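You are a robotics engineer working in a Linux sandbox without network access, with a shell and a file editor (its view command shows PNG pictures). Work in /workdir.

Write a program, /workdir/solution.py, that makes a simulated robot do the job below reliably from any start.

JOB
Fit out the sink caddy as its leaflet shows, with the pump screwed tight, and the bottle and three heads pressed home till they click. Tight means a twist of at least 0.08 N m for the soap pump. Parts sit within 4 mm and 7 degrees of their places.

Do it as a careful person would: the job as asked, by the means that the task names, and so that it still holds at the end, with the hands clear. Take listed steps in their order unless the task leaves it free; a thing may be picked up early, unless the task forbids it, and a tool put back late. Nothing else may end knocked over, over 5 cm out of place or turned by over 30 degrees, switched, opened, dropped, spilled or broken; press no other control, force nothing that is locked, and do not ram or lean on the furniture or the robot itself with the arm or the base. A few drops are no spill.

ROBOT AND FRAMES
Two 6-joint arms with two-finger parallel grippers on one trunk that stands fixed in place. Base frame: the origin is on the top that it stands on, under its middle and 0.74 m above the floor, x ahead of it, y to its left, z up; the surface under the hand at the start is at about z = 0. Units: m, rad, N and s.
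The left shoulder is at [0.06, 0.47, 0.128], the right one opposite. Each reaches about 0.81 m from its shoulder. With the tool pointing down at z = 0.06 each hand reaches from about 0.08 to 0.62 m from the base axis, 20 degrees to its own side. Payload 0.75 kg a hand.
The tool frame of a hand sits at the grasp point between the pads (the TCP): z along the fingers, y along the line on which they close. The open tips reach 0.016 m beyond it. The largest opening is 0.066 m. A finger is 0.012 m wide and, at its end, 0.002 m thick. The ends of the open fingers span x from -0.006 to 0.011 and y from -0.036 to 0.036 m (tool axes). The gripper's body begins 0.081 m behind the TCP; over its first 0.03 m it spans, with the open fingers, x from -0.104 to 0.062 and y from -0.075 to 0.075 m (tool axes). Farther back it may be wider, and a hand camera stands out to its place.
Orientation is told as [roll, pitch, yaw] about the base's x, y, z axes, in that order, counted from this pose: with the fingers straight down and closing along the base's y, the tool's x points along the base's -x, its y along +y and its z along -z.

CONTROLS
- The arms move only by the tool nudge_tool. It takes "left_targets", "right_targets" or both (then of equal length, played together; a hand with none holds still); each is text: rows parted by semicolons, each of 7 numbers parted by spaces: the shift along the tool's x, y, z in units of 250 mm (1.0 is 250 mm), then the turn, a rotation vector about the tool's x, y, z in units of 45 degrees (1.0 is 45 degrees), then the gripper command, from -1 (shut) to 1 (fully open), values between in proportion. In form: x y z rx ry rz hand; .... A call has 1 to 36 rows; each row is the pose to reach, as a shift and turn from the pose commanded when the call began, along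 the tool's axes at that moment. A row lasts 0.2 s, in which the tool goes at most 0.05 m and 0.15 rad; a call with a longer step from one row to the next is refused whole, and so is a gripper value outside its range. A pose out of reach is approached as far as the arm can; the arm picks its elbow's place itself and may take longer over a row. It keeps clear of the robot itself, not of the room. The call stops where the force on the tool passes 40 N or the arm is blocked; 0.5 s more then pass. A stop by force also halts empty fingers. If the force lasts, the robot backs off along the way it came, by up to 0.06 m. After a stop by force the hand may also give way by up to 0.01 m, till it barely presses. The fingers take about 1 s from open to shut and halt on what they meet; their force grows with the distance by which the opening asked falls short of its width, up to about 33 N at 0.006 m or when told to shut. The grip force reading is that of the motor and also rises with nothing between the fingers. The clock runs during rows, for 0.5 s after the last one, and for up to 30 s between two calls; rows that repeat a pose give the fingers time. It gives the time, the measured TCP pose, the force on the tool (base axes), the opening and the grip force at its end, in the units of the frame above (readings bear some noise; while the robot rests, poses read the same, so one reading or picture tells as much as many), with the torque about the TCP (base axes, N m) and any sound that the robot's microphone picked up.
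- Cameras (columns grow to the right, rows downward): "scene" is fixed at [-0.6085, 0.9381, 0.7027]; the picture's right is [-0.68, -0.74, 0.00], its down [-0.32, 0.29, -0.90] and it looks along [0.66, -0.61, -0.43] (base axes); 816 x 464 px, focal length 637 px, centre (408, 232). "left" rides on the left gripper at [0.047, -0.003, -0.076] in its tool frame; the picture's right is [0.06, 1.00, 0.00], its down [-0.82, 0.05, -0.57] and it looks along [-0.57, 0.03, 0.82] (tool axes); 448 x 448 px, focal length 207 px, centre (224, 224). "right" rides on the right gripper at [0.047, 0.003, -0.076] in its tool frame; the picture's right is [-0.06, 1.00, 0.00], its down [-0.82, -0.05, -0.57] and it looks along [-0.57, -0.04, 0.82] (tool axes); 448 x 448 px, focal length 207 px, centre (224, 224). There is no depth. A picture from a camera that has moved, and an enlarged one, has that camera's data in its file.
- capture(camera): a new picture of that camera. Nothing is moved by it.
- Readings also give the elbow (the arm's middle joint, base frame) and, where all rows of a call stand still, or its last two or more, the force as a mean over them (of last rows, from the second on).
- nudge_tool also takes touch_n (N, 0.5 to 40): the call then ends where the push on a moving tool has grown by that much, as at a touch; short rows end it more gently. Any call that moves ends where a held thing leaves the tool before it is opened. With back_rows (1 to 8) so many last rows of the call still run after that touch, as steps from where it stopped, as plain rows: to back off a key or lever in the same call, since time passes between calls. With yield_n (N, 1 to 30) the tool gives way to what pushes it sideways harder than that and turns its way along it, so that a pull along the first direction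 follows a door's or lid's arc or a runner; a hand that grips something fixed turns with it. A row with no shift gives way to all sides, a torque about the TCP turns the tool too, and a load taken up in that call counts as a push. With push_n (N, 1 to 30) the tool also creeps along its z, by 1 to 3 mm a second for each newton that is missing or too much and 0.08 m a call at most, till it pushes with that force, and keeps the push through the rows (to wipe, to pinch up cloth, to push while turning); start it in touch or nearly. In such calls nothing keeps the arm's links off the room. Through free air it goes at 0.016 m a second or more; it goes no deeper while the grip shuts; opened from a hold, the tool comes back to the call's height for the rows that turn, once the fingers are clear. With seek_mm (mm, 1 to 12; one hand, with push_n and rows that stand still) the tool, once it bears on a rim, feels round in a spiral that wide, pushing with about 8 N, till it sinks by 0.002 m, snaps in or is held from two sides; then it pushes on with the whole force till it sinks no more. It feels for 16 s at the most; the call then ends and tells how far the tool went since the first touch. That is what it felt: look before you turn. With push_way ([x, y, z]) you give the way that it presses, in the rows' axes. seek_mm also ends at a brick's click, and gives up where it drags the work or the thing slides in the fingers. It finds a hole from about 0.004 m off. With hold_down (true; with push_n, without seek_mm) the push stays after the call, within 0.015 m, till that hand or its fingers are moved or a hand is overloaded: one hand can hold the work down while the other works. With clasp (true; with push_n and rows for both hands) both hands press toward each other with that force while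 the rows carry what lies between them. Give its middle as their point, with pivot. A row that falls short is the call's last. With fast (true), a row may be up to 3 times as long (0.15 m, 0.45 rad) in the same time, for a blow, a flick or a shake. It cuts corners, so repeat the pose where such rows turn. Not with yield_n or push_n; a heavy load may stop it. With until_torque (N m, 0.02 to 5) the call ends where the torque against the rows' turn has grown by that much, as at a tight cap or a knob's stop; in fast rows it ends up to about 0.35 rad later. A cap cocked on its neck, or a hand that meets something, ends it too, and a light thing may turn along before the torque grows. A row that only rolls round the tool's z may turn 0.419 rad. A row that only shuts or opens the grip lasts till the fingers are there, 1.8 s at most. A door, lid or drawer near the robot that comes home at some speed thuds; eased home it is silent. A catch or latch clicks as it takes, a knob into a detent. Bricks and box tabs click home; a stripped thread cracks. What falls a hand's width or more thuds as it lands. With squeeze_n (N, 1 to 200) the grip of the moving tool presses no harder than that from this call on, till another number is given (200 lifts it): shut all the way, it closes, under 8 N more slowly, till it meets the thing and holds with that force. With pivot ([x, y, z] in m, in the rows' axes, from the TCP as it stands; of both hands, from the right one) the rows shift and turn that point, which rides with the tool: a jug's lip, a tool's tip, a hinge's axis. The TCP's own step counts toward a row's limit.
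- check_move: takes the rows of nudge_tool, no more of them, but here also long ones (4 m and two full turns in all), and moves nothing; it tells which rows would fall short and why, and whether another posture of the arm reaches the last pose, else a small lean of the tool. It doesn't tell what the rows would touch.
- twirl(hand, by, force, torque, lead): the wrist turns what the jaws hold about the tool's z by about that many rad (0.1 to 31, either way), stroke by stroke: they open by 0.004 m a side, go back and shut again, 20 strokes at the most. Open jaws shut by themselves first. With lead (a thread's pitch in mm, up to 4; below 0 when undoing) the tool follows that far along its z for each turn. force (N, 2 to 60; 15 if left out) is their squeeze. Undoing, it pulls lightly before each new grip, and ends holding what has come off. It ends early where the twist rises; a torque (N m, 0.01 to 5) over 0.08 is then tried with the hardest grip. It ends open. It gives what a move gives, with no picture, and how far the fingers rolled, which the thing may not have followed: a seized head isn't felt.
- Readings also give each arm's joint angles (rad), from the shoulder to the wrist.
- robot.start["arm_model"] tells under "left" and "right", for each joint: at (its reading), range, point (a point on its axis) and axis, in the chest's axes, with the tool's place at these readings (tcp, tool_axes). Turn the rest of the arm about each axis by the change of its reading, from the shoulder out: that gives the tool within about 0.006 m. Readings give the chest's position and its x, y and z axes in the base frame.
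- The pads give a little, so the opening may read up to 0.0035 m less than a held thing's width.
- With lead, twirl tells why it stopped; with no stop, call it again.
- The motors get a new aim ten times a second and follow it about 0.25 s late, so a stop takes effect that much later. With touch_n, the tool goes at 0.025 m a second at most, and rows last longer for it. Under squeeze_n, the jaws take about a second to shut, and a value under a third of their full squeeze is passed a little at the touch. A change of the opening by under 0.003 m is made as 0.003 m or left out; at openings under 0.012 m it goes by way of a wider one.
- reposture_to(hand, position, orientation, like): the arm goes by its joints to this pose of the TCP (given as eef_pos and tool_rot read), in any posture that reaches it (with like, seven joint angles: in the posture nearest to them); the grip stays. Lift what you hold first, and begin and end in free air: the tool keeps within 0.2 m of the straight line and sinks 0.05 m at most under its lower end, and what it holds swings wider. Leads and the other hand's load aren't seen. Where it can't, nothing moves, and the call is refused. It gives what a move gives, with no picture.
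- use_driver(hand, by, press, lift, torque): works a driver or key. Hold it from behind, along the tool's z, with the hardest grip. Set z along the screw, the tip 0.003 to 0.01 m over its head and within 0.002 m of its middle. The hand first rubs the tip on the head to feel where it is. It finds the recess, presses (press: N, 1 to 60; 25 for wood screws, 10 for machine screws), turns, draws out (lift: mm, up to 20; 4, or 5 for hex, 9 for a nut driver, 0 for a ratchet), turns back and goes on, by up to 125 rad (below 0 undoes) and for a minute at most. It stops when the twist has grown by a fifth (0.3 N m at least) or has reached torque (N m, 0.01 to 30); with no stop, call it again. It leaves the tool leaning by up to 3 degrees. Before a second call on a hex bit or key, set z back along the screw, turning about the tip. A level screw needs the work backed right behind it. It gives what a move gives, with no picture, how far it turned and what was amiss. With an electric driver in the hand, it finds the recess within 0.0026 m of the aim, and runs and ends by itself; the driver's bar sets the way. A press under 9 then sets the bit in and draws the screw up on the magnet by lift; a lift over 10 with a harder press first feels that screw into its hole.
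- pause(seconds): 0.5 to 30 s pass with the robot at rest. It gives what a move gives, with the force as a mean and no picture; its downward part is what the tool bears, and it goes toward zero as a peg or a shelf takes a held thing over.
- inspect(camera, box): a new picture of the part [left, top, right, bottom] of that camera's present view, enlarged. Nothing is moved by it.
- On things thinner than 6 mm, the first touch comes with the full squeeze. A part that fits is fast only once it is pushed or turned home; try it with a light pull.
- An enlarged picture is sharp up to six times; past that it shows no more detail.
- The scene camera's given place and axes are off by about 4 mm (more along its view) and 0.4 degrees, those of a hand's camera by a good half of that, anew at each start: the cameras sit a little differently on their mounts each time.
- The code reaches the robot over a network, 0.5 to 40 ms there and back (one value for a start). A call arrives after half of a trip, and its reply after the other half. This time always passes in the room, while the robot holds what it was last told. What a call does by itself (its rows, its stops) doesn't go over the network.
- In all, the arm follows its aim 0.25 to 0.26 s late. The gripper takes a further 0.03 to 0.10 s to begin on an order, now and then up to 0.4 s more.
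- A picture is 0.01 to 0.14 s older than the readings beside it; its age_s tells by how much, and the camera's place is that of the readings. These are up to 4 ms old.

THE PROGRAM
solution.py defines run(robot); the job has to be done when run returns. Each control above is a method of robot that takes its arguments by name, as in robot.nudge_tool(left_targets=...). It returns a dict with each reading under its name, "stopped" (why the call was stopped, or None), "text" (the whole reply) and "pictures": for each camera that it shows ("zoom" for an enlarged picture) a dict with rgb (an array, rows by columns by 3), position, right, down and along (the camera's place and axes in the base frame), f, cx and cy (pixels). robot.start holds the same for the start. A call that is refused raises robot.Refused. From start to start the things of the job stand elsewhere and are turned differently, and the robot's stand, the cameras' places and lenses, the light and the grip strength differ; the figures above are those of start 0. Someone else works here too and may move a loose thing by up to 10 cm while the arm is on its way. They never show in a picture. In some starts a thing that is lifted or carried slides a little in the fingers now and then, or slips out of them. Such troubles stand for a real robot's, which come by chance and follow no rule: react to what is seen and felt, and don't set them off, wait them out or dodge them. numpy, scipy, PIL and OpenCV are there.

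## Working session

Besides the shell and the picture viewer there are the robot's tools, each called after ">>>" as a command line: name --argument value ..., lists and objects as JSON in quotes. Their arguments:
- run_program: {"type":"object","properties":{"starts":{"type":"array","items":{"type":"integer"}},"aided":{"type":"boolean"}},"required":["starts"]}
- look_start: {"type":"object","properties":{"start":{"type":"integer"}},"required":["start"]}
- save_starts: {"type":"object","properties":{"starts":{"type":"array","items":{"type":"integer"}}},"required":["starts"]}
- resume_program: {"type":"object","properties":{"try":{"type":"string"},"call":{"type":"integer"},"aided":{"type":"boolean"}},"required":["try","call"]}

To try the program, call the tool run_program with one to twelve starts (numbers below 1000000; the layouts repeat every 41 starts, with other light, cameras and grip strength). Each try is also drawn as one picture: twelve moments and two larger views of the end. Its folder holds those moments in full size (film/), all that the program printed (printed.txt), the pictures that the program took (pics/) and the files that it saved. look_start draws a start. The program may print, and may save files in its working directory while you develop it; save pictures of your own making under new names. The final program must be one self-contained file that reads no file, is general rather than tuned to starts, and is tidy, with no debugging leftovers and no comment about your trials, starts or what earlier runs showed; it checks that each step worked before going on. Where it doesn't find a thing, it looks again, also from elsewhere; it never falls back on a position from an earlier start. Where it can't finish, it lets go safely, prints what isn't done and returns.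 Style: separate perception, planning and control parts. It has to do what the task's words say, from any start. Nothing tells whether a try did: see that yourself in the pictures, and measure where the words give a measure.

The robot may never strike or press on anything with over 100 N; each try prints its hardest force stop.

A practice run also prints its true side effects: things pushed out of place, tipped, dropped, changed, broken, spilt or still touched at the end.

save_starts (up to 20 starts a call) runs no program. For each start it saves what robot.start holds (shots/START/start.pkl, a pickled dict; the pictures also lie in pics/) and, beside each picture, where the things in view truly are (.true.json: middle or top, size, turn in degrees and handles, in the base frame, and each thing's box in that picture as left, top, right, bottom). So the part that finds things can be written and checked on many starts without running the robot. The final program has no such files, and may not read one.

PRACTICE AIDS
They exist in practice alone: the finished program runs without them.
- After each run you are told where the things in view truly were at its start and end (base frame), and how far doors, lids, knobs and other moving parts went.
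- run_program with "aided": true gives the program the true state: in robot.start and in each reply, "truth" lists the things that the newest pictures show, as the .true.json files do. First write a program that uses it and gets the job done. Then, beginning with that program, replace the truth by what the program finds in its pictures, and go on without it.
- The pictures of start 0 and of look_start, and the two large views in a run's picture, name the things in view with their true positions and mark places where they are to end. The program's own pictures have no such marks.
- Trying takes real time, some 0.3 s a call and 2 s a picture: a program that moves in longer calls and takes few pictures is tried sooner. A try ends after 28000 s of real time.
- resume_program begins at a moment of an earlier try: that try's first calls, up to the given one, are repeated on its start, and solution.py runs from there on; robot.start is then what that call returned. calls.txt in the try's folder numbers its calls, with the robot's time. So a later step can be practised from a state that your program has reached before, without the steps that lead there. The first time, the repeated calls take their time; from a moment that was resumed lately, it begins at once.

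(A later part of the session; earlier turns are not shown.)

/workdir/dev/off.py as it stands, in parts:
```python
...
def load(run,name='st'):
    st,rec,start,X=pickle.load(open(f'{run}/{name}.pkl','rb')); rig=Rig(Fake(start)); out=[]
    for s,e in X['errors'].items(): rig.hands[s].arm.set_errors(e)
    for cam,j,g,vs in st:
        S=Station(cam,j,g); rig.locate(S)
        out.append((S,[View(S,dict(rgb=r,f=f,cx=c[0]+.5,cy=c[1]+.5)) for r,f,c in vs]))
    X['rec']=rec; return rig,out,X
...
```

```bash
cd /workdir; cat dev/src/55_regrasp.py dev/src/70_control.py
```

```text
# ======================================================================================
# Planning: which hand takes a part how, and where it changes its grip on the way
# ======================================================================================

HOVER = 80 * MM
REGRASP_COST = 1.2


def backed(tool, distance, upward):
    """The tool drawn back along its own z (upward = 0), straight up (1) or in between."""
    moved = tool.copy()
    moved[..., :3, 3] += distance * unit(upward * UP - (1 - upward) * tool[..., :3, 2])
    return moved


@dataclass
class Stance:
    """A hand's pose at a part that rests at `place`; upward tells the way in and out (see backed)."""
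    side: str
    hold: Hold
    tool: np.ndarray
    place: np.ndarray
    upward: float
    cost: float


class Stances:
    """The best stance for each of some places and each of some (side, hold) options."""

    def __init__(self, spaces, options, places, symmetries, lift, lean_cost):
        self.options, self.places = options, np.array(places)
        self.cost = np.full((len(places), len(options)), np.inf)
        self.choices = {}
        for k, (side, hold) in enumerate(options):
            turned = self.places[:, None] @ symmetries
            costs, upward = rate_stances(spaces[side], hold, turned @ hold.tool, lift, lean_cost)
            best = np.arange(len(places)), costs.argmin(1)
            self.cost[:, k] = costs[best] + hold.cost
            self.choices[k] = turned[best], upward[best]

    def stance(self, place, option):
        (side, hold), (turned, upward) = self.options[option], self.choices[option]
        return Stance(side, hold, turned[place] @ hold.tool, turned[place], upward[place], self.cost[place, option])


def rate_stances(space, hold, tools, lift, lean_cost):
    """The cost of each tool pose (infinite where it won't do) and the best way in to it."""
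    size, tools = tools.shape[:-2], tools.reshape(-1, 4, 4)
    cost, upward = np.full(len(tools), np.inf), np.zeros(len(tools))
    space = space.with_gap(hold.gap)
    left = np.flatnonzero((tools[:, 2, 2] < -0.3) & (np.abs(tools[:, 2, 1]) < 0.14))
    q, room = space.arm.solve(tools[left])
    room = np.minimum(room, space.arm.solve(raised(tools[left], lift))[1])
    good = room > 0.03
    good[good] = space.allows(q[good], 1.5 * MM)
    left, q, room = left[good], q[good], room[good]
    plain = lean_cost * np.arccos(np.minimum(-tools[left, 2, 2], 1)) ** 2 + 2 * np.maximum(0.25 - room, 0) \
        + 0.5 * ~space.allows(q, 3.5 * MM) + 0.2 * ~space.allows(q, 8 * MM) \
        + 0.06 * q[:, 3] ** 2 + 0.15 * np.maximum(q[:, 1], 0) ** 2 + 2 * np.abs(tools[left, 2, 1])
    for way in (0.0, 0.5, 1.0):
        good = np.isinf(cost[left])
        for distance, margin in ((HOVER, 5 * MM), (45 * MM, 2 * MM), (20 * MM, 1.5 * MM)):
            there, room = space.arm.solve(backed(tools[left[good]], distance, way))
            good[good] = (room > 0.02) & (np.abs(there - q[good]).max(1) < 1.0) & space.allows(there, margin)
        cost[left[good]], upward[left[good]] = plain[good] + 0.4 * way, way
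    return cost.reshape(size), upward.reshape(size)


def free_places(terrain, kind):
    """Poses in which a part may be set down on open table."""
    spots = np.array([(x, y, 0) for x in np.arange(0.1, 0.52, 0.035) for y in np.arange(-0.42, 0.43, 0.035)])
    room = sum(terrain.height(spots, margin) < 3 * MM for margin in (44 * MM, 60 * MM, 80 * MM))
    chosen = []
    for k in np.argsort(np.abs(spots[:, 1]) + np.abs(spots[:, 0] - 0.25) - room):
        if room[k] and all(length(spots[k] - other) > 0.09 for other in chosen):
            chosen.append(spots[k])
    places = []
    for rest in kind.rests[:kind.stable]:
        rest = shift(*-apply(rest, kind.shape.centre)[:2]) @ rest
        yaws = np.arange(0, 360 / kind.repeats(rest), 30) * DEG
        places += [shift(*spot) @ spin(2, yaw) @ rest for spot in chosen[:16] for yaw in yaws]
    places = np.array(places).reshape(-1, 4, 4)
    return places[terrain.clears(raised(places, 20 * MM), skin_of(kind.shape, 14 * MM) , 15 * MM)] if len(places) else places


def hands_apart(first, second):
    """Whether two holds on the same part leave room for both hands."""
    solids = Solids.joined([PALM.solids.placed(first.tool, 14 * MM)]
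                           + [FINGER.solids.placed(T, 4 * MM) for T in finger_poses(first.tool, first.gap)])
    points = np.vstack([hand_points(round(second.gap, 3), 6 * MM), skin_of(PALM, 14 * MM)])
    return solids.distance(apply(second.tool, points)).min() > 0


class Route:
    """Plans a part's way to its seat. spaces: the room for each arm without the part itself."""

    def __init__(self, spaces, part, seat, shunned):
        self.spaces, self.part, self.kind, self.shunned = spaces, part, part.kind, shunned
        self.options = [(side, hold) for side in SIDES for hold in self.kind.holds]
        self.seat = seat
        self.finishes = self.at_seat(self.options)

    def at_seat(self, options):
        return Stances(self.spaces, options, [self.seat], self.kind.symmetries, self.part.entry + 25 * MM, 0.8)

    def penalty(self, purpose, options):
        return np.array([self.shunned.get((purpose, side, hold), 0.0) for side, hold in options])

    def from_rest(self):
        """The stance in which to pick the part up where it is now."""
        lift = 45 * MM if self.part.rider_of else 25 * MM
        starts = Stances(self.spaces, self.options, [self.part.pose], self.kind.symmetries, lift, 0.25)
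        costs = starts.cost[0] + self.penalty("pick", self.options)
        return starts.stance(0, self.onward(self.options, costs, self.finishes)[0])

    def from_hand(self, side, hold):
        """Where to take the part that is held thus: ("seat", stance), ("table", stance) or
        ("hand", (giver's stance, taker's stance))."""
        options = [(side, hold)]
        return self.onward(options, np.zeros(1), self.at_seat(options))[1:]

    def onward(self, options, costs, finishes):
        """The best of the options that have these costs so far, and its next destination."""
        direct = costs + finishes.cost[0] + self.penalty("seat", options)
        first = int(np.argmin(direct))
        plans = [(direct[first], first, "seat", lambda: finishes.stance(0, first))]
        usable = np.flatnonzero(np.isfinite(costs))
        if len(usable) and direct[first] > costs.min() + REGRASP_COST + self.finishes.cost.min():
            change = self.by_table if self.kind.stable else self.by_hand
            cost, index, purpose, stance = change([options[k] for k in usable], costs[usable])
            plans.append((cost, usable[index], purpose, stance))
        cost, index, purpose, stance = min(plans, key=lambda plan: plan[0])
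        if not np.isfinite(cost):
            raise Trouble(f"no way was found to bring the {self.part.name} to its place")
        print("   route", self.part.name, purpose, round(cost, 2))  #DEV
        return index, purpose, stance()

    def remaining(self):
        return self.finishes.cost[0] + self.penalty("seat", self.options)

    @cached_property
    def places(self):
        return free_places(self.spaces["left"].terrain, self.kind)

    def on_table(self, options):
        return Stances(self.spaces, options, self.places, self.kind.symmetries, 25 * MM, 0.25)

    def by_table(self, options, costs):
        if not len(self.places):
            return np.inf, 0, "table", None
        first = self.on_table(options)
        so_far = costs + first.cost + self.penalty("table", options) + REGRASP_COST
        last = np.flatnonzero(np.isfinite(self.remaining()))
        ahead = (self.on_table([self.options[k] for k in last]).cost + self.remaining()[last]).min(1, initial=np.inf)
        if (so_far + ahead[:, None]).min() > costs.min() + 2 * REGRASP_COST + 2.0:
            steps = self.on_table(self.options).cost
            for _ in range(2):
                in_hand = (steps + ahead[:, None]).min(0) + REGRASP_COST
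                ahead = np.minimum(ahead, (steps + in_hand).min(1))
        place, index = np.unravel_index(np.argmin(so_far + ahead[:, None]), so_far.shape)
        return so_far[place, index] + ahead[place], index, "table", lambda: first.stance(place, index)

    def by_hand(self, options, costs):
        places = np.array([shift(x, y, z) @ spin(2, yaw * DEG) @ spin(0, lean * DEG)
                           for x, y, z in ((0.26, 0, 0.17), (0.2, 0, 0.21), (0.32, 0, 0.22))
                           for yaw in range(0, 360, 30) for lean in (-25, 0, 25)])
        unturned, remaining = np.eye(4)[None], self.remaining()
        takers = [(side, Hold(S @ hold.tool, hold.width), cost) for (side, hold), cost in zip(self.options, remaining)
                  for S in self.kind.symmetries if np.isfinite(cost)]
        giving = Stances(self.spaces, options, places, unturned, 0.0, 0.2)
        taking = Stances(self.spaces, [taker[:2] for taker in takers], places, unturned, 0.0, 0.2)
        total = (costs + giving.cost)[:, :, None] + (taking.cost + [taker[2] for taker in takers])[:, None] + REGRASP_COST
        for (i, (side, hold)), (j, (other, taken, _)) in itertools.product(enumerate(options), enumerate(takers)):
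            if np.isfinite(total[:, i, j]).any() and (side == other or not hands_apart(hold, taken)):
                total[:, i, j] = np.inf
        for flat in np.argsort(total, axis=None)[:200]:
            place, i, j = np.unravel_index(flat, total.shape)
            pair = giving.stance(place, i), taking.stance(place, j)
            if np.isfinite(total[place, i, j]) and not pair[0].upward + pair[1].upward:
                arms = [self.spaces[s.side].arm for s in pair]
                gaps = ball_gaps(*(arm_balls(arm, arm.solve(s.tool)[0]) for arm, s in zip(arms, pair)))
                if min(gaps[:8].min(), gaps[:, :8].min()) > 0.03:
                    return total[place, i, j], i, "hand", lambda: pair
        return np.inf, 0, "hand", None


# ======================================================================================
# Control: the two arms, their grippers and the cameras
# ======================================================================================

DEADBAND = np.array([0.8, 0.8, 1, 2, 2, 4]) * 1e-3


@dataclass
class Load:
    """A part in a hand: the hold by which it was taken and its pose in the tool frame."""
    part: Thing
    hold: Hold
    pose: np.ndarray
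    gap: float


class Hand:
    """One arm with its gripper: its last readings and what it was last told (aim, as joint
    angles). adrift means that the robot has changed that command by itself."""

    def __init__(self, side, start):
        self.side, self.arm = side, Kinematics(side, start)
        self.opening = 1.0
        self.load = None
        self.aim = None
        self.adrift = False
        self.read(start)

    def read(self, reply):
        self.q = self.arm.joints(reply, self.side)
        self.gap = reply[self.side + "_finger_gap"]
        self.force = np.array(reply.get(self.side + "_mean force", reply[self.side + "_wrist_force"]))

    @property
    def tool(self):
        return self.arm.tool(self.q)


class Rig:
    """The robot's controls in terms of joint paths, true poses and views."""

    def __init__(self, robot):
        self.robot = robot
        self.hands = {side: Hand(side, robot.start) for side in SIDES}
        self.pictures = {name: (p["f"], np.array([p["cx"], p["cy"]]), np.array(p["rgb"].shape[1::-1]))
                         for name, p in robot.start["pictures"].items()}
        self.scene_pose = camera_pose(robot.start["pictures"]["scene"])

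    def other(self, hand):
        return self.hands[SIDES[1 - SIDES.index(hand.side)]]

    def call(self, control, **arguments):
        try:
            reply = getattr(self.robot, control)(**arguments)
        except self.robot.Refused as refusal:
            raise Trouble(f"{control} was refused: {refusal}") from None
        if "left_eef_pos" in reply:
            for hand in self.hands.values():
                hand.read(reply)
        return reply

    def set_aim(self, hand, q):
        """Makes the arm's command known exactly by stating it anew."""
        T = hand.arm.told_tool(q)
        R = (T @ DOWNWARD)[:3, :3]
        angles = [np.arctan2(R[2, 1], R[2, 2]), -np.arcsin(R[2, 0]), np.arctan2(R[1, 0], R[0, 0])]
        self.call("reposture_to", hand=hand.side, position=T[:3, 3].tolist(),
                  orientation=[float(a) for a in angles], like=np.insert(q, 2, 0).tolist())
        hand.aim, hand.adrift = q, False

    def send(self, hand, aims, **options):
        """Plays one row for each of the aims (joint angles); returns the last reply."""
        for first in range(0, len(aims), 36):
            some = aims[first:first + 36]
            steps = inverse(hand.arm.told_tool(hand.aim)) @ hand.arm.told_tool(some)
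            rows = "; ".join(" ".join(f"{value:.6f}" for value in (
                *(T[:3, 3] / 0.25), *(vector_of(T[:3, :3]) / (45 * DEG)), hand.opening)) for T in steps)
            reply = self.call("nudge_tool", **{hand.side + "_targets": rows}, **options)
            if reply["stopped"]:
                hand.aim, hand.adrift = hand.q, True
                raise Trouble(reply["stopped"])
            hand.aim = some[-1]
        return reply

    def grip(self, hand, gap, squeeze=200):
        hand.opening = 2 * gap / OPEN - 1
        self.send(hand, hand.aim[None], squeeze_n=squeeze)

    def slide(self, hand, T, speed=0.08):
        """Takes the tool straight to T."""
        start = hand.tool
        twist = twist_between(start, T)
        shares = np.linspace(0, 1, int(length(twist[:3]) / (4 * MM) + length(twist[3:]) / 0.03) + 2)
        self.follow(hand, hand.arm.reach(np.array([nudged(start, share * twist) for share in shares]), hand.q), speed)

    def ease(self, hand, T, rounds=1, tolerance=0.6 * MM):
        """Corrects the command by the joints' misses, allowing for their friction, till the
        tool is at T. Returns the tool's miss."""
        q = hand.arm.reach(T[None], hand.q)[0]
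        sag, lag = hand.arm.droop(q)
        for _ in range(rounds):
            distance = length(hand.tool[:3, 3] - T[:3, 3])
            miss = q - hand.q
            if distance < tolerance and np.abs(miss).max() < 0.012:
                break
            leaning = np.clip((hand.aim - hand.q + sag) / lag, -1, 1)
            change = (np.abs(miss) > DEADBAND) * (miss + 0.8 * lag * (np.sign(miss) - leaning))
            self.send(hand, np.linspace(hand.aim, hand.aim + change, int(distance / (6 * MM) + np.abs(miss).max() / 0.05) + 3)[1:])
        return hand.tool[:3, 3] - T[:3, 3]

    def follow(self, hand, path, speed=0.22, rest=1, **options):
        """Goes along a dense path of joint angles, easing in and out."""
        sag, lag = hand.arm.droop(path)
        ahead = np.zeros_like(path)
        for k in range(1, len(path)):
            ahead[k] = np.clip(ahead[k - 1] + (path[k] - path[k - 1]) / 0.01, -1, 1)
        aims = np.vstack([hand.aim, (path - sag + 0.8 * lag * ahead)[1:]])
        tools = hand.arm.told_tool(aims)
        turns = length(np.diff(tools[:, :3, :3], axis=0).reshape(-1, 9)) / np.sqrt(2)
        rows = np.r_[0, np.cumsum(np.maximum.reduce([
            length(np.diff(tools[:, :3, 3], axis=0)) / (0.2 * speed), turns / min(0.135, 1.2 * speed),
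            np.abs(np.diff(aims, axis=0)).max(1) / 0.2]) + 1e-9)]
        count = int(rows[-1]) + 3
        pace = np.minimum(np.minimum(np.arange(count), np.arange(count)[::-1]) * 0.4 + 0.3, 1.0)
        while pace.sum() < rows[-1]:
            pace = np.insert(pace, count // 2, 1.0)
        at = np.r_[np.cumsum(pace) / pace.sum(), np.ones(rest)] * rows[-1]
        return self.send(hand, np.stack([np.interp(at, rows, column) for column in aims.T], -1), **options)

    def station(self, camera):
        station = Station(camera, {s: h.q for s, h in self.hands.items()}, {s: h.gap for s, h in self.hands.items()})
        self.locate(station)
        return station

    def locate(self, station):
        """Works out from the present calibration where the station's camera and the robot were."""
        arms = {side: hand.arm for side, hand in self.hands.items()}
        arm = arms.get(station.camera)
        station.pose = arm.tool(station.joints[station.camera]) @ arm.mount if arm else self.scene_pose
        station.robot = Solids.joined([POLE.solids] + [
            arm_solids(arms[side], station.joints[side], station.gaps[side]) for side in SIDES])

    def picture(self, station, box=None):
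        if box is None:
            return View(station, self.call("capture", camera=station.camera)["pictures"][station.camera])
        return View(station, self.call("inspect", camera=station.camera, box=[int(b) for b in box])["pictures"]["zoom"])

    def close_up(self, station, points):
        """An enlarged picture that holds the points, as far as the camera sees them."""
        focal, centre, size = self.pictures[station.camera]
        local = apply(inverse(station.pose), points)
        pixels = np.clip(centre + focal * local[:, :2] / np.maximum(local[:, 2:], 0.01), 0, size)
        low, high = pixels.min(0), pixels.max(0)
        span = size * np.clip(np.max((high - low + 10) / size), 1 / 6, 1)
        corner = np.clip((low + high - span) / 2, 0, size - span)
        return self.picture(station, np.r_[corner, corner + span])
```

```bash
cd /workdir; cat dev/src/80_explore.py dev/src/85_skills.py; cat dev/devtools.py dev/x5.py dev/build.py dev/off.py
```

```text
# ======================================================================================
# Control: moving about and looking
# ======================================================================================

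SEARCH_ORDER = ("leaflet", "block", "bottle", "blue pad", "yellow pad", "red pad", "cup head", "cup handle",
                "dish head", "pump", "dish handle", "pump head")


class Explorer:
    """Moves the arms through free space and keeps the model of the table up to date."""

    def __init__(self, robot):
        self.rig = Rig(robot)
        self.hands = list(self.rig.hands.values())
        self.things = kit()
        self.caddy = self.things["caddy"]
        self.edges = NARROWEST
        self.remap(unexplored=True)

    def present(self, *without):
        return [thing for thing in self.things.values() if thing.pose is not None and thing not in without]

    def blockers(self, *without):
        placed = [(thing, thing.pose) for thing in self.present()]
        placed += [(hand.load.part, hand.tool @ hand.load.pose) for hand in self.hands if hand.load]
        return [Solids.joined([thing.shape.solids.placed(T, 0.7 * MM) for thing, T in placed if thing not in without])]

    def remap(self, *without, unexplored=False):
        fixtures = [(POLE, np.eye(4))] + [(FOOT, hand.arm.base) for hand in self.hands]
        self.terrain = Terrain(fixtures + [(t.shape, t.pose) for t in self.present(*without)], self.edges, unexplored)

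    def put(self, thing, T):
        """Notes a thing's new pose; what stands in it goes along."""
        for rider in self.present():
            if rider.rider_of is thing:
                self.put(rider, T @ inverse(thing.pose) @ rider.pose)
        thing.pose = T

    def space(self, hand):
        other = self.rig.other(hand)
        load = hand.load and (hand.load.part.shape, hand.load.pose)
        return Space(hand.arm, self.terrain, arm_balls(other.arm, other.q), max(hand.gap, 0), load)

    def go(self, hand, q):
        if hand.adrift:
            self.rig.set_aim(hand, hand.q - hand.arm.droop(hand.q)[0])
        if travel(q - hand.q) > 0.03:
            self.rig.follow(hand, self.space(hand).path(hand.q, q))

    def go_to(self, hand, T):
        self.go(hand, hand.arm.reach(T[None])[0])

    def reached(self, hand, q):
        """Like go, for a posture that can be done without."""
        try:
            self.go(hand, q)
        except Trouble as trouble:
            print("   not reached:", trouble)  #DEV
            return False
        return True

    def rise(self):
        for hand in self.hands:
            self.rig.set_aim(hand, lifted(hand.q, 0.03))
            self.rig.follow(hand, densely([hand.q, lifted(hand.q, 0.25)], 0.02))
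        for hand in self.hands:
            self.go(hand, PARKED)

    def survey(self, hand, variant=0):
        """Overviews of this arm's half of the table: per station a plain and two enlarged ones."""
        sign = 1 if hand.side == "left" else -1
        found = []
        for x, y in ((0.1, 0.42), (0.31, 0.42), (0.52, 0.42), (0.52, 0.14), (0.31, 0.14), (0.1, 0.14)):
            point = np.array([x + 0.05 * np.sin(2 * variant), sign * (y - 0.1 * np.sin(variant)), 0.02])
            q, cameras = viewpoints(self.space(hand), point, (0.36, 0.42), np.array([0, 12, 24, 34]) * DEG)
            cost = 0.15 * travel(q - hand.q) + angle_between(cameras[:, :3, 3] - point, UP) \
                + 2 * np.abs(cameras[:, variant % 2, 0])
            if len(q) and self.reached(hand, q[np.argmin(cost)]):
                station = self.rig.station(hand.side)
                found.append([self.rig.picture(station, box) for box in (None, (0, 0, 236, 236), (212, 0, 448, 236))])
        self.go(hand, PARKED)
        return found

    def study_caddy(self, hand, caddy, sightings, taken):
        """Views the caddy in widely different postures; returns its pose after calibrating."""
        arms = {h.side: h.arm for h in self.hands}
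        top = apply(caddy, RIM * UP)
        q, cameras = viewpoints(self.space(hand), top, (0.22, 0.32, 0.44), np.array([0, 20, 38, 50]) * DEG)
        worth = (0.6 + 0.4 * np.abs(cameras[:, :3, 0] @ caddy[:3, 0])) / length(cameras[:, :3, 3] - top) ** 0.3
        chosen = [q[np.argmax(worth)]]
        while len(chosen) < 11:
            chosen.append(q[np.argmax(travel(q[:, None] - chosen).min(1) * worth)])
        while chosen:
            index = np.argmin(travel(np.array(chosen) - hand.q)) if len(chosen) < 11 else 0
            if not self.reached(hand, chosen.pop(index)):
                continue
            station = self.rig.station(hand.side)
            known = sum(s.side == hand.side for s in sightings) >= 2
            outline = apply(caddy, CADDY.points * [1.1, 1.3, 1])
            views = [self.rig.close_up(station, outline) if known else self.rig.picture(station)]
            KEPT.append(views)  #DEV
            taken.append(views)
            sighting = locate_on_caddy(views, caddy, known)
            if sighting:
                sightings.append(sighting)
                caddy = calibrate(arms, sightings, caddy)[0]
        self.go(hand, PARKED)
        return caddy

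    def overviews(self, variant):
        return [views for hand in self.hands for views in self.survey(hand, variant)]

    def get_bearings(self):
        """Finds the caddy and calibrates both arms. Returns the overviews."""
        for variant in range(4):
            overviews = self.overviews(variant)
            caddy = find_caddy(overviews)
            if caddy is None:
                continue
            sightings, taken = [], list(overviews)
            for hand in self.hands:
                caddy = self.study_caddy(hand, caddy, sightings, taken)
            for reaches in ([5, 3, 2, 1.5], [2.5, 1.5, 1.2]):
                for views in taken:
                    self.rig.locate(views[0].station)
                sightings = [s for s in (sight_caddy(views, caddy, np.array(reaches) * MM) for views in taken) if s]
                caddy, misses = calibrate({h.side: h.arm for h in self.hands}, sightings, caddy)
            print("calibration", variant, [sum(s.side == side for s in sightings) for side in SIDES], misses.round(1))  #DEV
            if all(sum(s.side == side and miss < 7 for s, miss in zip(sightings, misses)) >= 8 for side in SIDES):
                for views in overviews:
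                    self.rig.locate(views[0].station)
                self.caddy.pose = caddy
                return overviews
            for hand in self.hands:
                hand.arm.set_errors(np.zeros(18))
        raise Trouble("the caddy was not found")

    def take_stock(self, overviews):
        """Finds everything that lies about in these overviews."""
        views = [view for group in overviews for view in group[1:]]
        scan = Scan(views)
        self.edges = scan.table_edges()
        scan.confine(self.edges)
        scan.explain(CADDY, self.caddy.pose)
        for name in SEARCH_ORDER:
            thing = self.things[name]
            guess = scan.search(thing, self.edges, self.blockers(thing))
            if guess:
                thing.pose = guess.pose
                scan.explain(thing.shape, thing.pose)
            if name == "block":
                for divider, x in (("first divider", 0), ("second divider", -45 * MM)):
                    self.things[divider].pose, self.things[divider].rider_of = thing.pose @ shift(x, 0, 4 * MM), thing
                    scan.explain(DIVIDER, self.things[divider].pose)
        self.remap()


# ======================================================================================
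# Control: picking up, setting down and fitting
# ======================================================================================

def levelled(T):
    return shift(*T[:2, 3]) @ spin(2, np.arctan2(T[1, 0], T[0, 0]))


def seat_on(part, parent, caddy):
    """The part's seat on its parent at this pose, turned as the caddy is unless it fits in a well."""
    seat = parent @ part.seat
    ahead = (inverse(seat) @ caddy)[:2, 0]
    return seat @ spin(2, np.arctan2(ahead[1], ahead[0]))


class Fitter(Explorer):
    """The skills of the job. Each raises Trouble when what it sees or feels is not as planned."""

    def views_of(self, hand, *placed):
        """An enlarged picture of each of the (shape, pose) pairs."""
        station = self.rig.station(hand.side)
        return [self.rig.close_up(station, apply(T, shape.centre + 1.15 * (shape.points - shape.centre))) for shape, T in placed]

    def check(self, guess, name, views, least=0.4):
        SHOW(name, guess, views, self)  #DEV
        if guess.support < least:
            raise Trouble(f"the {name} is not where it was expected")

    def look_at(self, hand, thing, reach):
        """Refines the pose of a thing that rests on the table or stands in another."""
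        views = self.views_of(hand, (thing.shape, thing.pose))
        if thing.rider_of:
            guess = Guess(thing.shape, thing.pose, certainty((1.5 * MM, 1.5 * MM, 0.5 * MM), (1.5 * DEG, 1.5 * DEG, 1 * DEG)),
                          thing.shape.centre * [1, 1, 0.3])
            fit([guess], views, narrowing(reach), self.blockers(thing))
        else:
            guess = refit(thing, thing.pose, views, self.blockers(thing), reach)
        self.check(guess, thing.name, views)
        self.put(thing, guess.pose)

    def load_guess(self, hand, shift_doubt, turn_doubt):
        """The part in the hand; it can only slide and turn between the pads."""
        load, tool = hand.load, hand.tool
        prior = certainty((shift_doubt, 0.5 * MM, shift_doubt), (1.5 * DEG, turn_doubt, 1.5 * DEG), tool[:3, :3])
        return Guess(load.part.shape, tool @ load.pose, prior, apply(inverse(load.pose), 10 * MM * UP))

    def look_at_load(self, hand, shift_doubt, turn_doubt):
        part, guess = hand.load.part, self.load_guess(hand, shift_doubt, turn_doubt)
        views = self.views_of(hand, (part.shape, guess.pose))
        fit([guess], views, narrowing(2 * shift_doubt + guess.shape.radius * turn_doubt), self.blockers(part))
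        self.check(guess, part.name + " in the hand", views)
        hand.load.pose = inverse(hand.tool) @ guess.pose

    def watch(self, hand, points, tools):
        """Takes the other hand to where it sees the points, clear of this one at these tool poses."""
        watcher = self.rig.other(hand)
        centres, radii = arm_balls(hand.arm, np.vstack([hand.q, hand.arm.solve(np.array(tools))[0]]))
        space = Space(watcher.arm, self.terrain, (centres.reshape(-1, 3), np.tile(radii, len(centres)) + 0.025))
        blockers = Solids.joined([POLE.solids, arm_solids(hand.arm, hand.q, hand.gap), *self.blockers()])
        self.go(watcher, best_view(space, watcher.q, points, blockers, (hand.tool @ hand.arm.mount)[:3, 3]))
        return watcher

    def pick(self, part, stance):
        hand = self.rig.hands[stance.side]
        self.go(self.rig.other(hand), PARKED)
        self.put(part, stance.place)
        self.remap()
        self.go_to(hand, backed(stance.tool, HOVER, stance.upward))
        if part.rider_of:
            self.look_at(hand, part.rider_of, 6 * MM)
        self.look_at(hand, part, 6 * MM)
        self.rig.slide(hand, backed(part.pose @ stance.hold.tool, 30 * MM, stance.upward))
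        self.look_at(hand, part, 3 * MM)
        self.rig.grip(hand, stance.hold.gap)
        tool = part.pose @ stance.hold.tool
        for distance, rounds in ((18 * MM, 2), (4 * MM, 1), (0, 2)):
            miss = self.rig.ease(hand, backed(tool, distance, stance.upward), rounds)
        self.rig.grip(hand, 0, part.kind.squeeze)
        print("   pick miss", miss * 1e3, "after", (hand.tool - tool)[:3, 3] * 1e3, "gap", hand.gap)  #DEV
        held = inverse(hand.tool) @ part.pose
        held[1, 3] -= apply(held, apply(stance.hold.tool, 10 * MM * UP))[1]
        hand.load = Load(part, stance.hold, held, hand.gap)
        lift = 25 * MM + 20 * MM * bool(part.rider_of)
        part.pose = part.rider_of = None
        self.remap()
        self.look_at_load(hand, 1 * MM, 2 * DEG)
        self.rig.slide(hand, raised(hand.tool, lift))
        self.look_at_load(hand, 1 * MM, 3 * DEG)

    def tool_for(self, hand, place):
        return place @ inverse(hand.load.pose)

    def let_go(self, hand, stance, carrier):
        """Opens the hand and draws it back; the part stays on the carrier (None for the table)."""
        part = hand.load.part
        part.pose, part.rider_of = hand.tool @ hand.load.pose, carrier
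        hand.load = None
        self.rig.grip(hand, stance.hold.gap)
        self.rig.slide(hand, backed(hand.tool, HOVER, stance.upward))
        self.rig.grip(hand, OPEN)
        self.remap()

    def set_down(self, hand, stance):
        part = hand.load.part
        self.go_to(hand, self.tool_for(hand, raised(stance.place, 25 * MM)))
        self.look_at_load(hand, 1.5 * MM, 3 * DEG)
        for height, rounds in ((6 * MM, 1), (2 * MM, 2), (-1.5 * MM, 1)):
            miss = self.rig.ease(hand, self.tool_for(hand, raised(stance.place, height)), rounds)
        print("   set down miss", miss * 1e3)  #DEV
        self.let_go(hand, stance, None)
        part.pose = stance.place
        self.look_at(hand, part, 6 * MM)

    def seat_of(self, part):
        return seat_on(part, part.parent.pose, self.caddy.pose)

    def look_at_site(self, hand, part, guess, reach):
        """Fits the part's guess, its parent and the caddy at once to what both cameras show.
        Returns the part's seat as this hand's arm has to reckon it."""
        watcher, parent, caddy = self.rig.other(hand), part.parent, self.caddy
        site = np.vstack([apply(T, part.shape.points) for T in (guess.pose, self.seat_of(part))])
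        site = np.vstack([site + 12 * MM, site - 12 * MM])
        stations = [self.rig.station(h.side) for h in (hand, watcher)]
        views = [self.rig.close_up(station, points) for station in stations
                 for points in (site, apply(caddy.pose, CADDY.points * 1.1))]
        guesses = {caddy: Guess(CADDY, caddy.pose, certainty((reach, reach, 0.7 * MM), (0.15 * DEG, 0.15 * DEG, 7 * reach)))}
        if parent is not caddy:
            prior = certainty((reach / 2, reach / 2, 1 * MM), 2 * DEG)
            guesses[parent] = Guess(parent.shape, parent.pose, prior)
        guesses[part] = guess
        fit(list(guesses.values()), views, narrowing(reach), self.blockers(*guesses), {stations[1]: certainty(1 * MM, 0.15 * DEG)})
        for thing, fitted in guesses.items():
            self.check(fitted, thing.name, views)
        self.put(caddy, levelled(guesses[caddy].pose))
        if parent is not caddy:
            self.put(parent, guesses[parent].pose)
        return seat_on(part, guesses[parent].pose, caddy.pose)

    def offer(self, hand, stance):
        """Brings the held part to just over its seat; returns its pose when seated."""
        part = hand.load.part
        variant = inverse(self.seat_of(part)) @ stance.place
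        over = self.tool_for(hand, raised(stance.place, part.entry + 15 * MM))
        self.go_to(hand, over)
        rim = ring(part.entry + 6 * MM, 0.03, count=12)
        self.watch(hand, apply(stance.place, rim), [stance.tool, backed(stance.tool, HOVER, stance.upward)])
        guess = self.load_guess(hand, 1.5 * MM, 3 * DEG)
        place = self.look_at_site(hand, part, guess, 5 * MM) @ variant
        hand.load.pose = inverse(hand.tool) @ guess.pose
        return place

    def lower(self, hand, place, height, rounds=1):
        """Eases the held part to this height over a place; returns how high it truly stands."""
        miss = self.rig.ease(hand, self.tool_for(hand, place @ shift(z=height * np.sign(place[2, 2]))), rounds)
        print("   at", round(height * 1e3, 1), "miss", miss * 1e3, "force", hand.force, "gap", hand.gap)  #DEV
        return height + miss[2]

    def insert(self, hand, stance):
        part = hand.load.part
        place = self.offer(hand, stance)
        self.lower(hand, place, part.entry + 8 * MM)
        self.lower(hand, place, part.entry + 4 * MM, 4)
        height = part.entry
        while height > -8 * MM:
            height -= 3 * MM if height > part.entry - 8 * MM or height < 14 * MM else min(12 * MM, height - 11 * MM)
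            reached = self.lower(hand, place, height)
            if reached - height > 4 * MM:
                break
        SNAP(self, hand, "down")  #DEV
        return reached

    def verify(self, hand, part):
        """How far the part is off its seat: along its axis, across it, and in angle."""
        guess = Guess(part.shape, part.pose, certainty((2 * MM, 2 * MM, 4 * MM), 3 * DEG))
        seat = self.look_at_site(hand, part, guess, 6 * MM)
        self.put(part, guess.pose)
        off = inverse(seat) @ part.pose
        print("   off", (apply(off, part.shape.centre) - part.shape.centre) * 1e3, "tilt", angle_between(off[:3, 2], UP) / DEG)  #DEV

    def route(self, part, shunned):
        self.remap(part)
        spaces = {hand.side: Space(hand.arm, self.terrain, arm_balls(self.rig.other(hand).arm, PARKED)) for hand in self.hands}
        return Route(spaces, part, self.seat_of(part), shunned)


# ---- dev only ----
import pickle, time, os, sys, glob, json
np.set_printoptions(suppress=True, precision=2, linewidth=200)


class Log:
    def __init__(s, robot):
        s.robot = robot; s.start = robot.start; s.Refused = robot.Refused; s.n = 0; s.log = []; s.keep('start', {}, robot.start, 0)

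    def keep(s, name, kw, r, dt):
        r = dict(r); r['pictures'] = {c: {k: v for k, v in p.items() if k != 'rgb'} for c, p in r.get('pictures', {}).items()}
        s.log.append((s.n, name, kw, r, dt))

    def __getattr__(s, name):
        def f(**kw):
            t = time.time(); r = getattr(s.robot, name)(**kw); s.n += 1; s.keep(name, kw, r, time.time() - t); return r
        return f

    def save(s):
        pickle.dump(s.log, open('log.pkl', 'wb'))


def overlay(view, items, scale=2, blockers=(), robot=False, crop=None):
    im = cv2.resize(view.rgb[..., ::-1], None, fx=scale, fy=scale, interpolation=cv2.INTER_CUBIC)
    for k, (shape, T) in enumerate(items):
        pts = apply(T, shape.outline(T, view.eye, max(1 * MM, 5 / scale * view.pixel_size(T[:3, 3])))[0])
        if not len(pts): continue
        seen = view.shows(pts, blockers) if not robot else np.ones(len(pts), bool)
        for u, s in zip(view.project(pts)[0], seen):
            if view.holds(u, 0): cv2.circle(im, tuple(((u + .5) * scale * 16 - 8).astype(int)), 14, (0, 0, 255) if s else (255, 128, 0), -1, cv2.LINE_AA, 4)
    return im


REC = []; KEPT = []


def dump(rig, groups, name='st.pkl', **extra):
    st = [(v[0].station.camera, v[0].station.joints, v[0].station.gaps, [(w.rgb, w.focal, w.centre) for w in v]) for v in groups]
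    pickle.dump((st, REC, rig.robot.start, dict(errors={s: h.arm.errors for s, h in rig.hands.items()}, **extra)), open(name, 'wb'))


def true_poses(TT, colours=None):
    """poses of the kit from a truth list (dev only)"""
    P = {}; pads = 0; divs = 0
    for t in TT:
        n = t['name']; c = np.array(t['centre']); Y = spin(2, t['yaw'] * DEG)
        name = {'sink caddy': 'caddy', 'packing block': 'block', 'caddy leaflet': 'leaflet', 'dish soap bottle': 'bottle', 'soap pump': 'pump', 'pump head': 'pump head', 'dish brush handle': 'dish handle', 'cup brush handle': 'cup handle', 'dish brush head': 'dish head', 'cup brush head': 'cup head'}.get(n)
        if n == 'washing-up pad': name = ('blue', 'yellow', 'red')[pads] + ' pad'; pads += 1
        if n == 'caddy divider': name = ('first', 'second')[divs] + ' divider'; divs += 1
        K = KINDS[name.split()[-1] if name.endswith(('pad', 'divider')) else name]
        R = Y @ (spin(2, TRUE_TURN.get(name.split()[-1] if 'pad' in name else name, 0) * DEG) @ (lying(0) if t['tilt'] > 45 else np.eye(4)))
        R[:3, 3] = c - apply(R, K.shape.centre); P[name] = R
    return P


TRUE_TURN = {'pump': 180, 'bottle': 0, 'cup head': 180}


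SHOTS = [0]


def SHOW(name, guess, views, ex):
    SHOTS[0] += 1; d = twist_between(guess.first, guess.frame)
    print('  [%d] %s sup %.2f seen %.0f moved %s mm %s deg' % (SHOTS[0], name, guess.support, guess.seen * 1e3, (d[:3] * 1e3).round(1), (d[3:] / DEG).round(1)))
    os.makedirs('see', exist_ok=True)
    for k, v in enumerate(views): cv2.imwrite('see/%03d%s.jpg' % (SHOTS[0], 'abcdefgh'[k] if k else ''), overlay(v, [(guess.shape, guess.pose)], 2))


def SNAP(ex, hand, tag):
    SHOTS[0] += 1; os.makedirs('see', exist_ok=True); print('  [%d] snap %s' % (SHOTS[0], tag))
    p = apply(hand.tool, 0.03 * UP) + 0.07 * np.vstack([np.eye(3), -np.eye(3)])
    cv2.imwrite('see/%03d.jpg' % SHOTS[0], np.vstack([cv2.resize(ex.rig.close_up(ex.rig.station('scene'), p).rgb[..., ::-1], (788, 448)), np.pad(ex.rig.picture(ex.rig.station(hand.side)).rgb[..., ::-1], ((0, 0), (0, 340), (0, 0)))]))


class Counted:
    def __init__(s, robot, n=0, start=None):
        s.robot = robot; s.start = start or robot.start; s.Refused = robot.Refused; s.n = n; s.last = robot.start

    def __getattr__(s, name):
        def f(**kw):
            s.n += 1; r = getattr(s.robot, name)(**kw)
            if 'left_eef_pos' in r: s.last = r
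            snd = [l for l in r['text'].splitlines() if 'sound' in l.lower() or 'heard' in l.lower()]
            if snd or r['stopped']: print('   call', s.n, name, snd, r['stopped'])
            return r
        return f


def checkpoint(ex, tag):
    R = ex.rig.robot; hold_id = lambda l: [h.tool.tolist() for h in l.part.kind.holds].index(l.hold.tool.tolist())
    S = dict(n=R.n, start=R.start, edges=ex.edges, things={n: (t.pose, t.rider_of and t.rider_of.name) for n, t in ex.things.items()},
             hands={h.side: (h.arm.errors, h.q, h.gap, h.aim, h.opening, h.adrift, h.load and (h.load.part.name, hold_id(h.load), h.load.pose, h.load.gap)) for h in ex.hands})
    pickle.dump(S, open('cp_%d.pkl' % R.n, 'wb')); print('CHECKPOINT', tag, R.n, 't', R.last['t'], 'cpu %.0f' % time.process_time())


def restore(robot, cls):
    """dev/resume.txt holds the checkpoint file to go on from"""
    if robot.start['t'] < 1: return cls(Counted(robot)), False
    S = pickle.load(open('/workdir/' + open('/workdir/dev/resume.txt').read().strip(), 'rb')); ex = cls(Counted(robot, S['n'], S['start'])); ex.edges = S['edges']
    for n, (T, r) in S['things'].items(): ex.things[n].pose = T; ex.things[n].rider_of = r and ex.things[r]
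    for h in ex.hands:
        e, h.q, h.gap, h.aim, h.opening, h.adrift, l = S['hands'][h.side]; h.arm.set_errors(e)
        h.load = l and Load(ex.things[l[0]], ex.things[l[0]].kind.holds[l[1]], l[2], l[3])
    ex.remap(); return ex, True


def run(robot):
    cv2.setNumThreads(1); ex, resumed = restore(robot, Fitter)
    if not resumed:
        ex.rise(); ov = ex.get_bearings(); ex.take_stock(ov); dump(ex.rig, ov, caddy=ex.caddy.pose); checkpoint(ex, 'stock')
    for part in list(ex.things.values())[5:6]:
        if part.rider_of is part.parent: continue
        print('==', part.name)
        while True:
            hand = next((h for h in ex.hands if h.load), None)
            if hand is None:
                st = ex.route(part, {}).from_rest(); ex.pick(part, st); hand = ex.rig.hands[st.side]; checkpoint(ex, 'picked')
            what, st = ex.route(part, {}).from_hand(hand.side, hand.load.hold)
            if what == 'table': ex.set_down(hand, st); continue
            h = ex.insert(hand, st); print('height', h * 1e3); checkpoint(ex, 'down')
            ex.let_go(hand, st, part.parent); ex.verify(hand, part)
            checkpoint(ex, part.name); break
    print(ex.rig.robot.last['text'])
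import glob,sys,re
def source(final=False,extra=(),upto='99'):
    out=[]
    for f in [f for f in sorted(glob.glob('/workdir/dev/src/*.py')) if f.split('/')[-1][:2]<=upto]+list(extra):
        for l in open(f):
            if final and l.rstrip().endswith('#DEV'): continue
            out.append(l)
    return ''.join(out)
if __name__=='__main__':
    a=sys.argv[1:]
    if a==['final']: s=source(True)
    else: s=source(False,['/workdir/dev/devtools.py']+a)
    open('/workdir/solution.py','w').write(s); open('/workdir/dev/sol.py','w').write(source(False,['/workdir/dev/devtools.py']))
    compile(s,'solution.py','exec'); print(len(s.splitlines()),'lines')
import sys; sys.path.insert(0,'/workdir/dev')
from sol import *
from mont import mont
from layouts import things
class Fake:
    Refused=Exception
    def __init__(s,start): s.start=start
def load(run,name='st'):
    st,rec,start,X=pickle.load(open(f'{run}/{name}.pkl','rb')); rig=Rig(Fake(start)); out=[]
    for s,e in X['errors'].items(): rig.hands[s].arm.set_errors(e)
    for cam,j,g,vs in st:
        S=Station(cam,j,g); rig.locate(S)
        out.append((S,[View(S,dict(rgb=r,f=f,cx=c[0]+.5,cy=c[1]+.5)) for r,f,c in vs]))
    X['rec']=rec; return rig,out,X
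def truth(run): return things(int(run.rstrip('/').split('start')[1])%41)
def bgr(v): return v.rgb[...,::-1].copy()
```

View /workdir/start0/pics/000_scene.png

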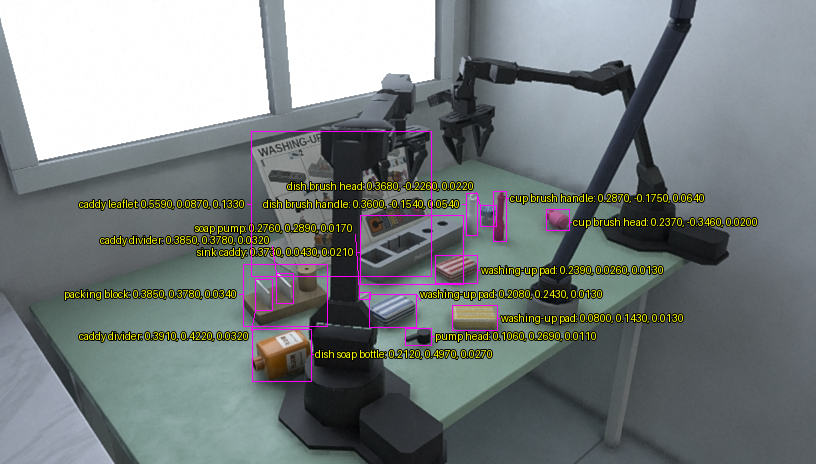

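```bash
cd /workdir; cat dev/x6.py dev/t20.py dev/mont.py; cat runs/022_start0/printed.txt | tail -50; python3 -c "
import json,glob
for f in glob.glob('shots/0/pics/*scene*.true.json'): 
    for t in json.load(open(f)) if isinstance(json.load(open(f)),list) else json.load(open(f))['things']: print(t)
" | cut -c1-400
```

```text
def run(robot):
    cv2.setNumThreads(1); ex, resumed = restore(robot, Fitter); rig = ex.rig; h = ex.hands[1]; out = []; rng = np.random.default_rng(0)
    rig.grip(h, 0)
    for T in (shift(0.47, -0.33, 0.0) @ spin(2, 0.3) @ DOWNWARD, shift(0.2, -0.1, 0.0) @ spin(2, 0.3) @ spin(1, -0.7) @ DOWNWARD):
        T = T @ shift(z=-0.0165); ex.go_to(h, raised(T, 0.05)); rig.slide(h, raised(T, 0.006)); q0 = h.arm.solve(raised(T, 0.002))[0]; J = h.arm.jacobian(q0, apply(T, 0.0165 * UP))
        K = np.array([43, 265, 227, 10, 37, 10]) * 2.5
        for k in range(26):
            Fz = rng.uniform(8, 24); w = np.r_[rng.uniform(-.3, .3, 2) * Fz, -Fz, 0, 0, 0]
            aim = q0 - h.arm.droop(q0)[0] + J.T @ w / K
            try: r = rig.send(h, np.array([(aim + h.aim) / 2, aim, aim, aim]))
            except Trouble as e: print(e); break
            out.append((h.q, h.aim, h.arm.jacobian(h.q), np.r_[r['right_mean force'], r['right_wrist_torque']], h.arm.droop(h.q)[0], w, h.tool))
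        rig.slide(h, raised(T, 0.06))
    pickle.dump(out, open('press.pkl', 'wb'))
from off import *
import io,contextlib
def sim(s,verbose=False):
    start=pickle.load(open(f'shots/{s}/start.pkl','rb')); rig=Rig(Fake(start)); P=true_poses(things(s)); K=kit(); rng=np.random.default_rng(s)
    for n,T in P.items():
        if n in('pump','bottle','cup head') and rng.random()<.5: c=apply(T,K[n].shape.centre); T=shift(*c)@spin(2,np.pi)@shift(*-c)@T
        K[n].pose=T
    if 'caddy' not in P: return print(s,'no caddy')
    fx=[(POLE,np.eye(4))]+[(FOOT,h.arm.base) for h in rig.hands.values()]; out=[]; t0=time.time()
    for p in list(K.values())[3:]:
        seat=p.parent.pose@p.seat
        if p.name=='pump head': seat[:3,:3]=K['caddy'].pose[:3,:3]
        if p.pose is None: p.pose=seat; out.append('?'); continue
        if 'divider' in p.name: p.rider_of=K['block']
        terrain=Terrain(fx+[(t.shape,t.pose) for t in K.values() if t is not p and t.pose is not None])
        spaces={sd:Space(h.arm,terrain,arm_balls(rig.other(h).arm,PARKED)) for sd,h in rig.hands.items()}; txt=''
        lean=lambda st:'%s%d'%(st.side[0],np.degrees(np.arccos(min(1,-st.tool[2,2]))))+("'" if st.upward else '')+('!' if st.cost>1.3 else '')
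        try:
          with contextlib.redirect_stdout(io.StringIO()):
            R=Route(spaces,p,seat,{}); held=None
            for k in range(6):
                if held is None: st=R.from_rest(); txt+=lean(st); held=(st.side,st.hold)
                what,st=R.from_hand(*held)
                if what=='seat': txt+='>'+lean(st); break
                if what=='table': txt+='>'+lean(st)+'_'; p.pose=st.place; held=None; p.rider_of=None
                else: txt+='>'+lean(st[0])+'='+lean(st[1]); held=(st[1].side,st[1].hold)
        except Trouble as e: txt+='FAIL'
        p.pose=seat; out.append(txt)
    print(s,'%.0fs'%(time.time()-t0),' | '.join(out),flush=True)
for s in map(int,sys.argv[1:]): sim(s)
import sys,cv2,numpy as np
def mont(files,out,cols=3,rot=False,size=None,label=True):
    ims=[cv2.imread(f) if isinstance(f,str) else f for f in files]
    if rot: ims=[cv2.rotate(i,cv2.ROTATE_180) for i in ims]
    if size: ims=[cv2.resize(i,(size,int(size*i.shape[0]/i.shape[1])),interpolation=cv2.INTER_AREA if size<i.shape[1] else cv2.INTER_CUBIC) for i in ims]
    H=max(i.shape[0] for i in ims);W=max(i.shape[1] for i in ims)
    rows=(len(ims)+cols-1)//cols
    o=np.zeros((rows*H,cols*W,3),np.uint8)
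    for k,i in enumerate(ims):
        i=i.copy()
        if label and isinstance(files[k],str): cv2.putText(i,files[k].split('/')[-1][:-4],(3,14),0,0.5,(0,0,255),1)
        o[k//cols*H:k//cols*H+i.shape[0],k%cols*W:k%cols*W+i.shape[1]]=i
    cv2.imwrite(out,o)
if __name__=='__main__':
    import argparse
    a=argparse.ArgumentParser();a.add_argument('files',nargs='+');a.add_argument('-o',default='/workdir/dev/m.png');a.add_argument('-c',type=int,default=3);a.add_argument('-r',action='store_true');a.add_argument('-s',type=int)
    a=a.parse_args(); mont(a.files,a.o,a.c,a.r,a.s)
== bottle
   route bottle seat 0.49
  [1] caddy sup 0.99 seen 1769 moved [ 0.1  0.  -0.2] mm [-0.   0.3  0.2] deg
  [2] bottle sup 0.97 seen 1393 moved [-0.   0.2 -0.1] mm [0.1 0.  0.7] deg
   at 40.0 miss [-0.42 -0.49  0.57] force [ 0.9 -0.1  0.7] gap 0.0532
   at 36.0 miss [-0.16 -0.23  0.4 ] force [ 0.4 -1.4 -2.5] gap 0.0532
   at 29.0 miss [ 0.57 -1.89  3.57] force [-0.1 -1.2  1. ] gap 0.0532
   at 26.0 miss [ 0.28 -1.37  4.3 ] force [-5.4  3.2  9.2] gap 0.0532
  [3] snap down
height 30.29664040146606
CHECKPOINT down 202 t 274.2 cpu 1
  [4] caddy sup 0.97 seen 2438 moved [-0.5  0.1  0.1] mm [-0.1  0.2 -0.2] deg
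  [5] bottle sup 0.42 seen 1865 moved [-3.3 -1.5  3.7] mm [ 3.3 -2.  -1.1] deg
   off [ 2.94 -2.78 33.79] tilt 3.9359101610631213
CHECKPOINT bottle 209 t 278.4 cpu 1
t: 278.4
left_eef_pos: [0.3149, 0.1603, 0.1516]
left_tool_rot: [0.012, -0.719, 0.108]
left_wrist_force: [0.3, -0.2, -1.8]
left_mean force: [0.18, -0.08, -1.66]
left_wrist_torque: [-0.06, -0.02, -0.1]
left_finger_gap: 0.066
left_finger_force: 0.1
left_joint angles: [1.206, 0.054, 0.0, 1.937, -0.796, 1.107, 1.676]
left_elbow: [0.0871, 0.3989, 0.4239]
right_eef_pos: [0.428, 0.023, 0.1759]
right_tool_rot: [-0.67, -0.745, 2.827]
right_wrist_force: [-2.1, -2.1, -0.2]
right_mean force: [-1.85, -1.86, -0.02]
right_wrist_torque: [-0.06, -0.01, 0.03]
right_finger_gap: 0.066
right_finger_force: 0.1
right_joint angles: [0.672, 0.764, 0.0, 0.848, 0.946, 1.321, -2.035]
right_elbow: [0.2559, -0.3141, 0.3039]
left joints allow a turn about the tool's z of: [4.712, -1.396]
chest position: [0.0002, -0.0002, 0.1279]
chest axes: [[1.0, 0.0, 0.0], [0.0, 1.0, 0.0], [0.0, 0.0, 1.0]]
{'name': 'sink caddy', 'centre': [0.373, 0.043, 0.021], 'size': [0.3, 0.088, 0.042], 'yaw': -85.0, 'tilt': 0, 'foot_top_z': [0.0, 0.042], 'box': [360, 215, 463, 284]}
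{'name': 'caddy divider', 'centre': [0.391, 0.422, 0.032], 'size': [0.004, 0.069, 0.056], 'yaw': -98.0, 'tilt': 0, 'foot_top_z': [0.004, 0.06], 'box': [255, 279, 272, 310]}
{'name': 'caddy divider', 'centre': [0.385, 0.378, 0.032], 'size': [0.004, 0.069, 0.056], 'yaw': -98.0, 'tilt': 0, 'foot_top_z': [0.004, 0.06], 'box': [276, 273, 293, 303]}
{'name': 'washing-up pad', 'centre': [0.208, 0.243, 0.013], 'size': [0.026, 0.056, 0.085], 'yaw': -88.0, 'tilt': 90, 'foot_top_z': [0.0, 0.026], 'box': [369, 294, 416, 327]}
{'name': 'washing-up pad', 'centre': [0.08, 0.143, 0.013], 'size': [0.026, 0.056, 0.085], 'yaw': -88.0, 'tilt': 90, 'foot_top_z': [0.0, 0.026], 'box': [452, 305, 497, 330]}
{'name': 'washing-up pad', 'centre': [0.239, 0.026, 0.013], 'size': [0.026, 0.056, 0.085], 'yaw': 166.0, 'tilt': 90, 'foot_top_z': [0.0, 0.026], 'box': [435, 255, 477, 283]}
{'name': 'dish brush handle', 'centre': [0.36, -0.154, 0.054], 'size': [0.026, 0.026, 0.107], 'yaw': -66.0, 'tilt': 0, 'foot_top_z': [0.0, 0.107], 'box': [466, 193, 477, 235]}
{'name': 'cup brush handle', 'centre': [0.287, -0.175, 0.064], 'size': [0.026, 0.026, 0.127], 'yaw': -64.0, 'tilt': 0, 'foot_top_z': [0.0, 0.127], 'box': [493, 191, 506, 241]}
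{'name': 'dish soap bottle', 'centre': [0.212, 0.497, 0.027], 'size': [0.054, 0.054, 0.096], 'yaw': 81.0, 'tilt': 90, 'foot_top_z': [0.0, 0.054], 'box': [252, 329, 311, 381]}
{'name': 'soap pump', 'centre': [0.276, 0.289, 0.017], 'size': [0.034, 0.034, 0.104], 'yaw': -80.0, 'tilt': 90, 'foot_top_z': [0.0, 0.034], 'box': [359, 292, 370, 299]}
{'name': 'pump head', 'centre': [0.106, 0.269, 0.011], 'size': [0.053, 0.026, 0.021], 'yaw': 79.0, 'tilt': 0, 'foot_top_z': [0.0, 0.021], 'box': [405, 328, 431, 345]}
{'name': 'dish brush head', 'centre': [0.368, -0.226, 0.022], 'size': [0.042, 0.042, 0.043], 'yaw': -173.0, 'tilt': 0, 'foot_top_z': [0.0, 0.043], 'box': [480, 205, 496, 226]}
{'name': 'cup brush head', 'centre': [0.237, -0.346, 0.02], 'size': [0.04, 0.04, 0.06], 'yaw': -19.0, 'tilt': 90, 'foot_top_z': [0.0, 0.04], 'box': [546, 209, 569, 230]}
{'name': 'caddy leaflet', 'centre': [0.559, 0.087, 0.133], 'size': [0.42, 0.193, 0.265], 'yaw': -88.0, 'tilt': 0, 'foot_top_z': [0.0, 0.265], 'box': [251, 131, 431, 276]}
{'name': 'packing block', 'centre': [0.385, 0.378, 0.034], 'size': [0.15, 0.088, 0.068], 'yaw': -98.0, 'tilt': 0, 'foot_top_z': [0.0, 0.068], 'box': [243, 264, 327, 326]}
```

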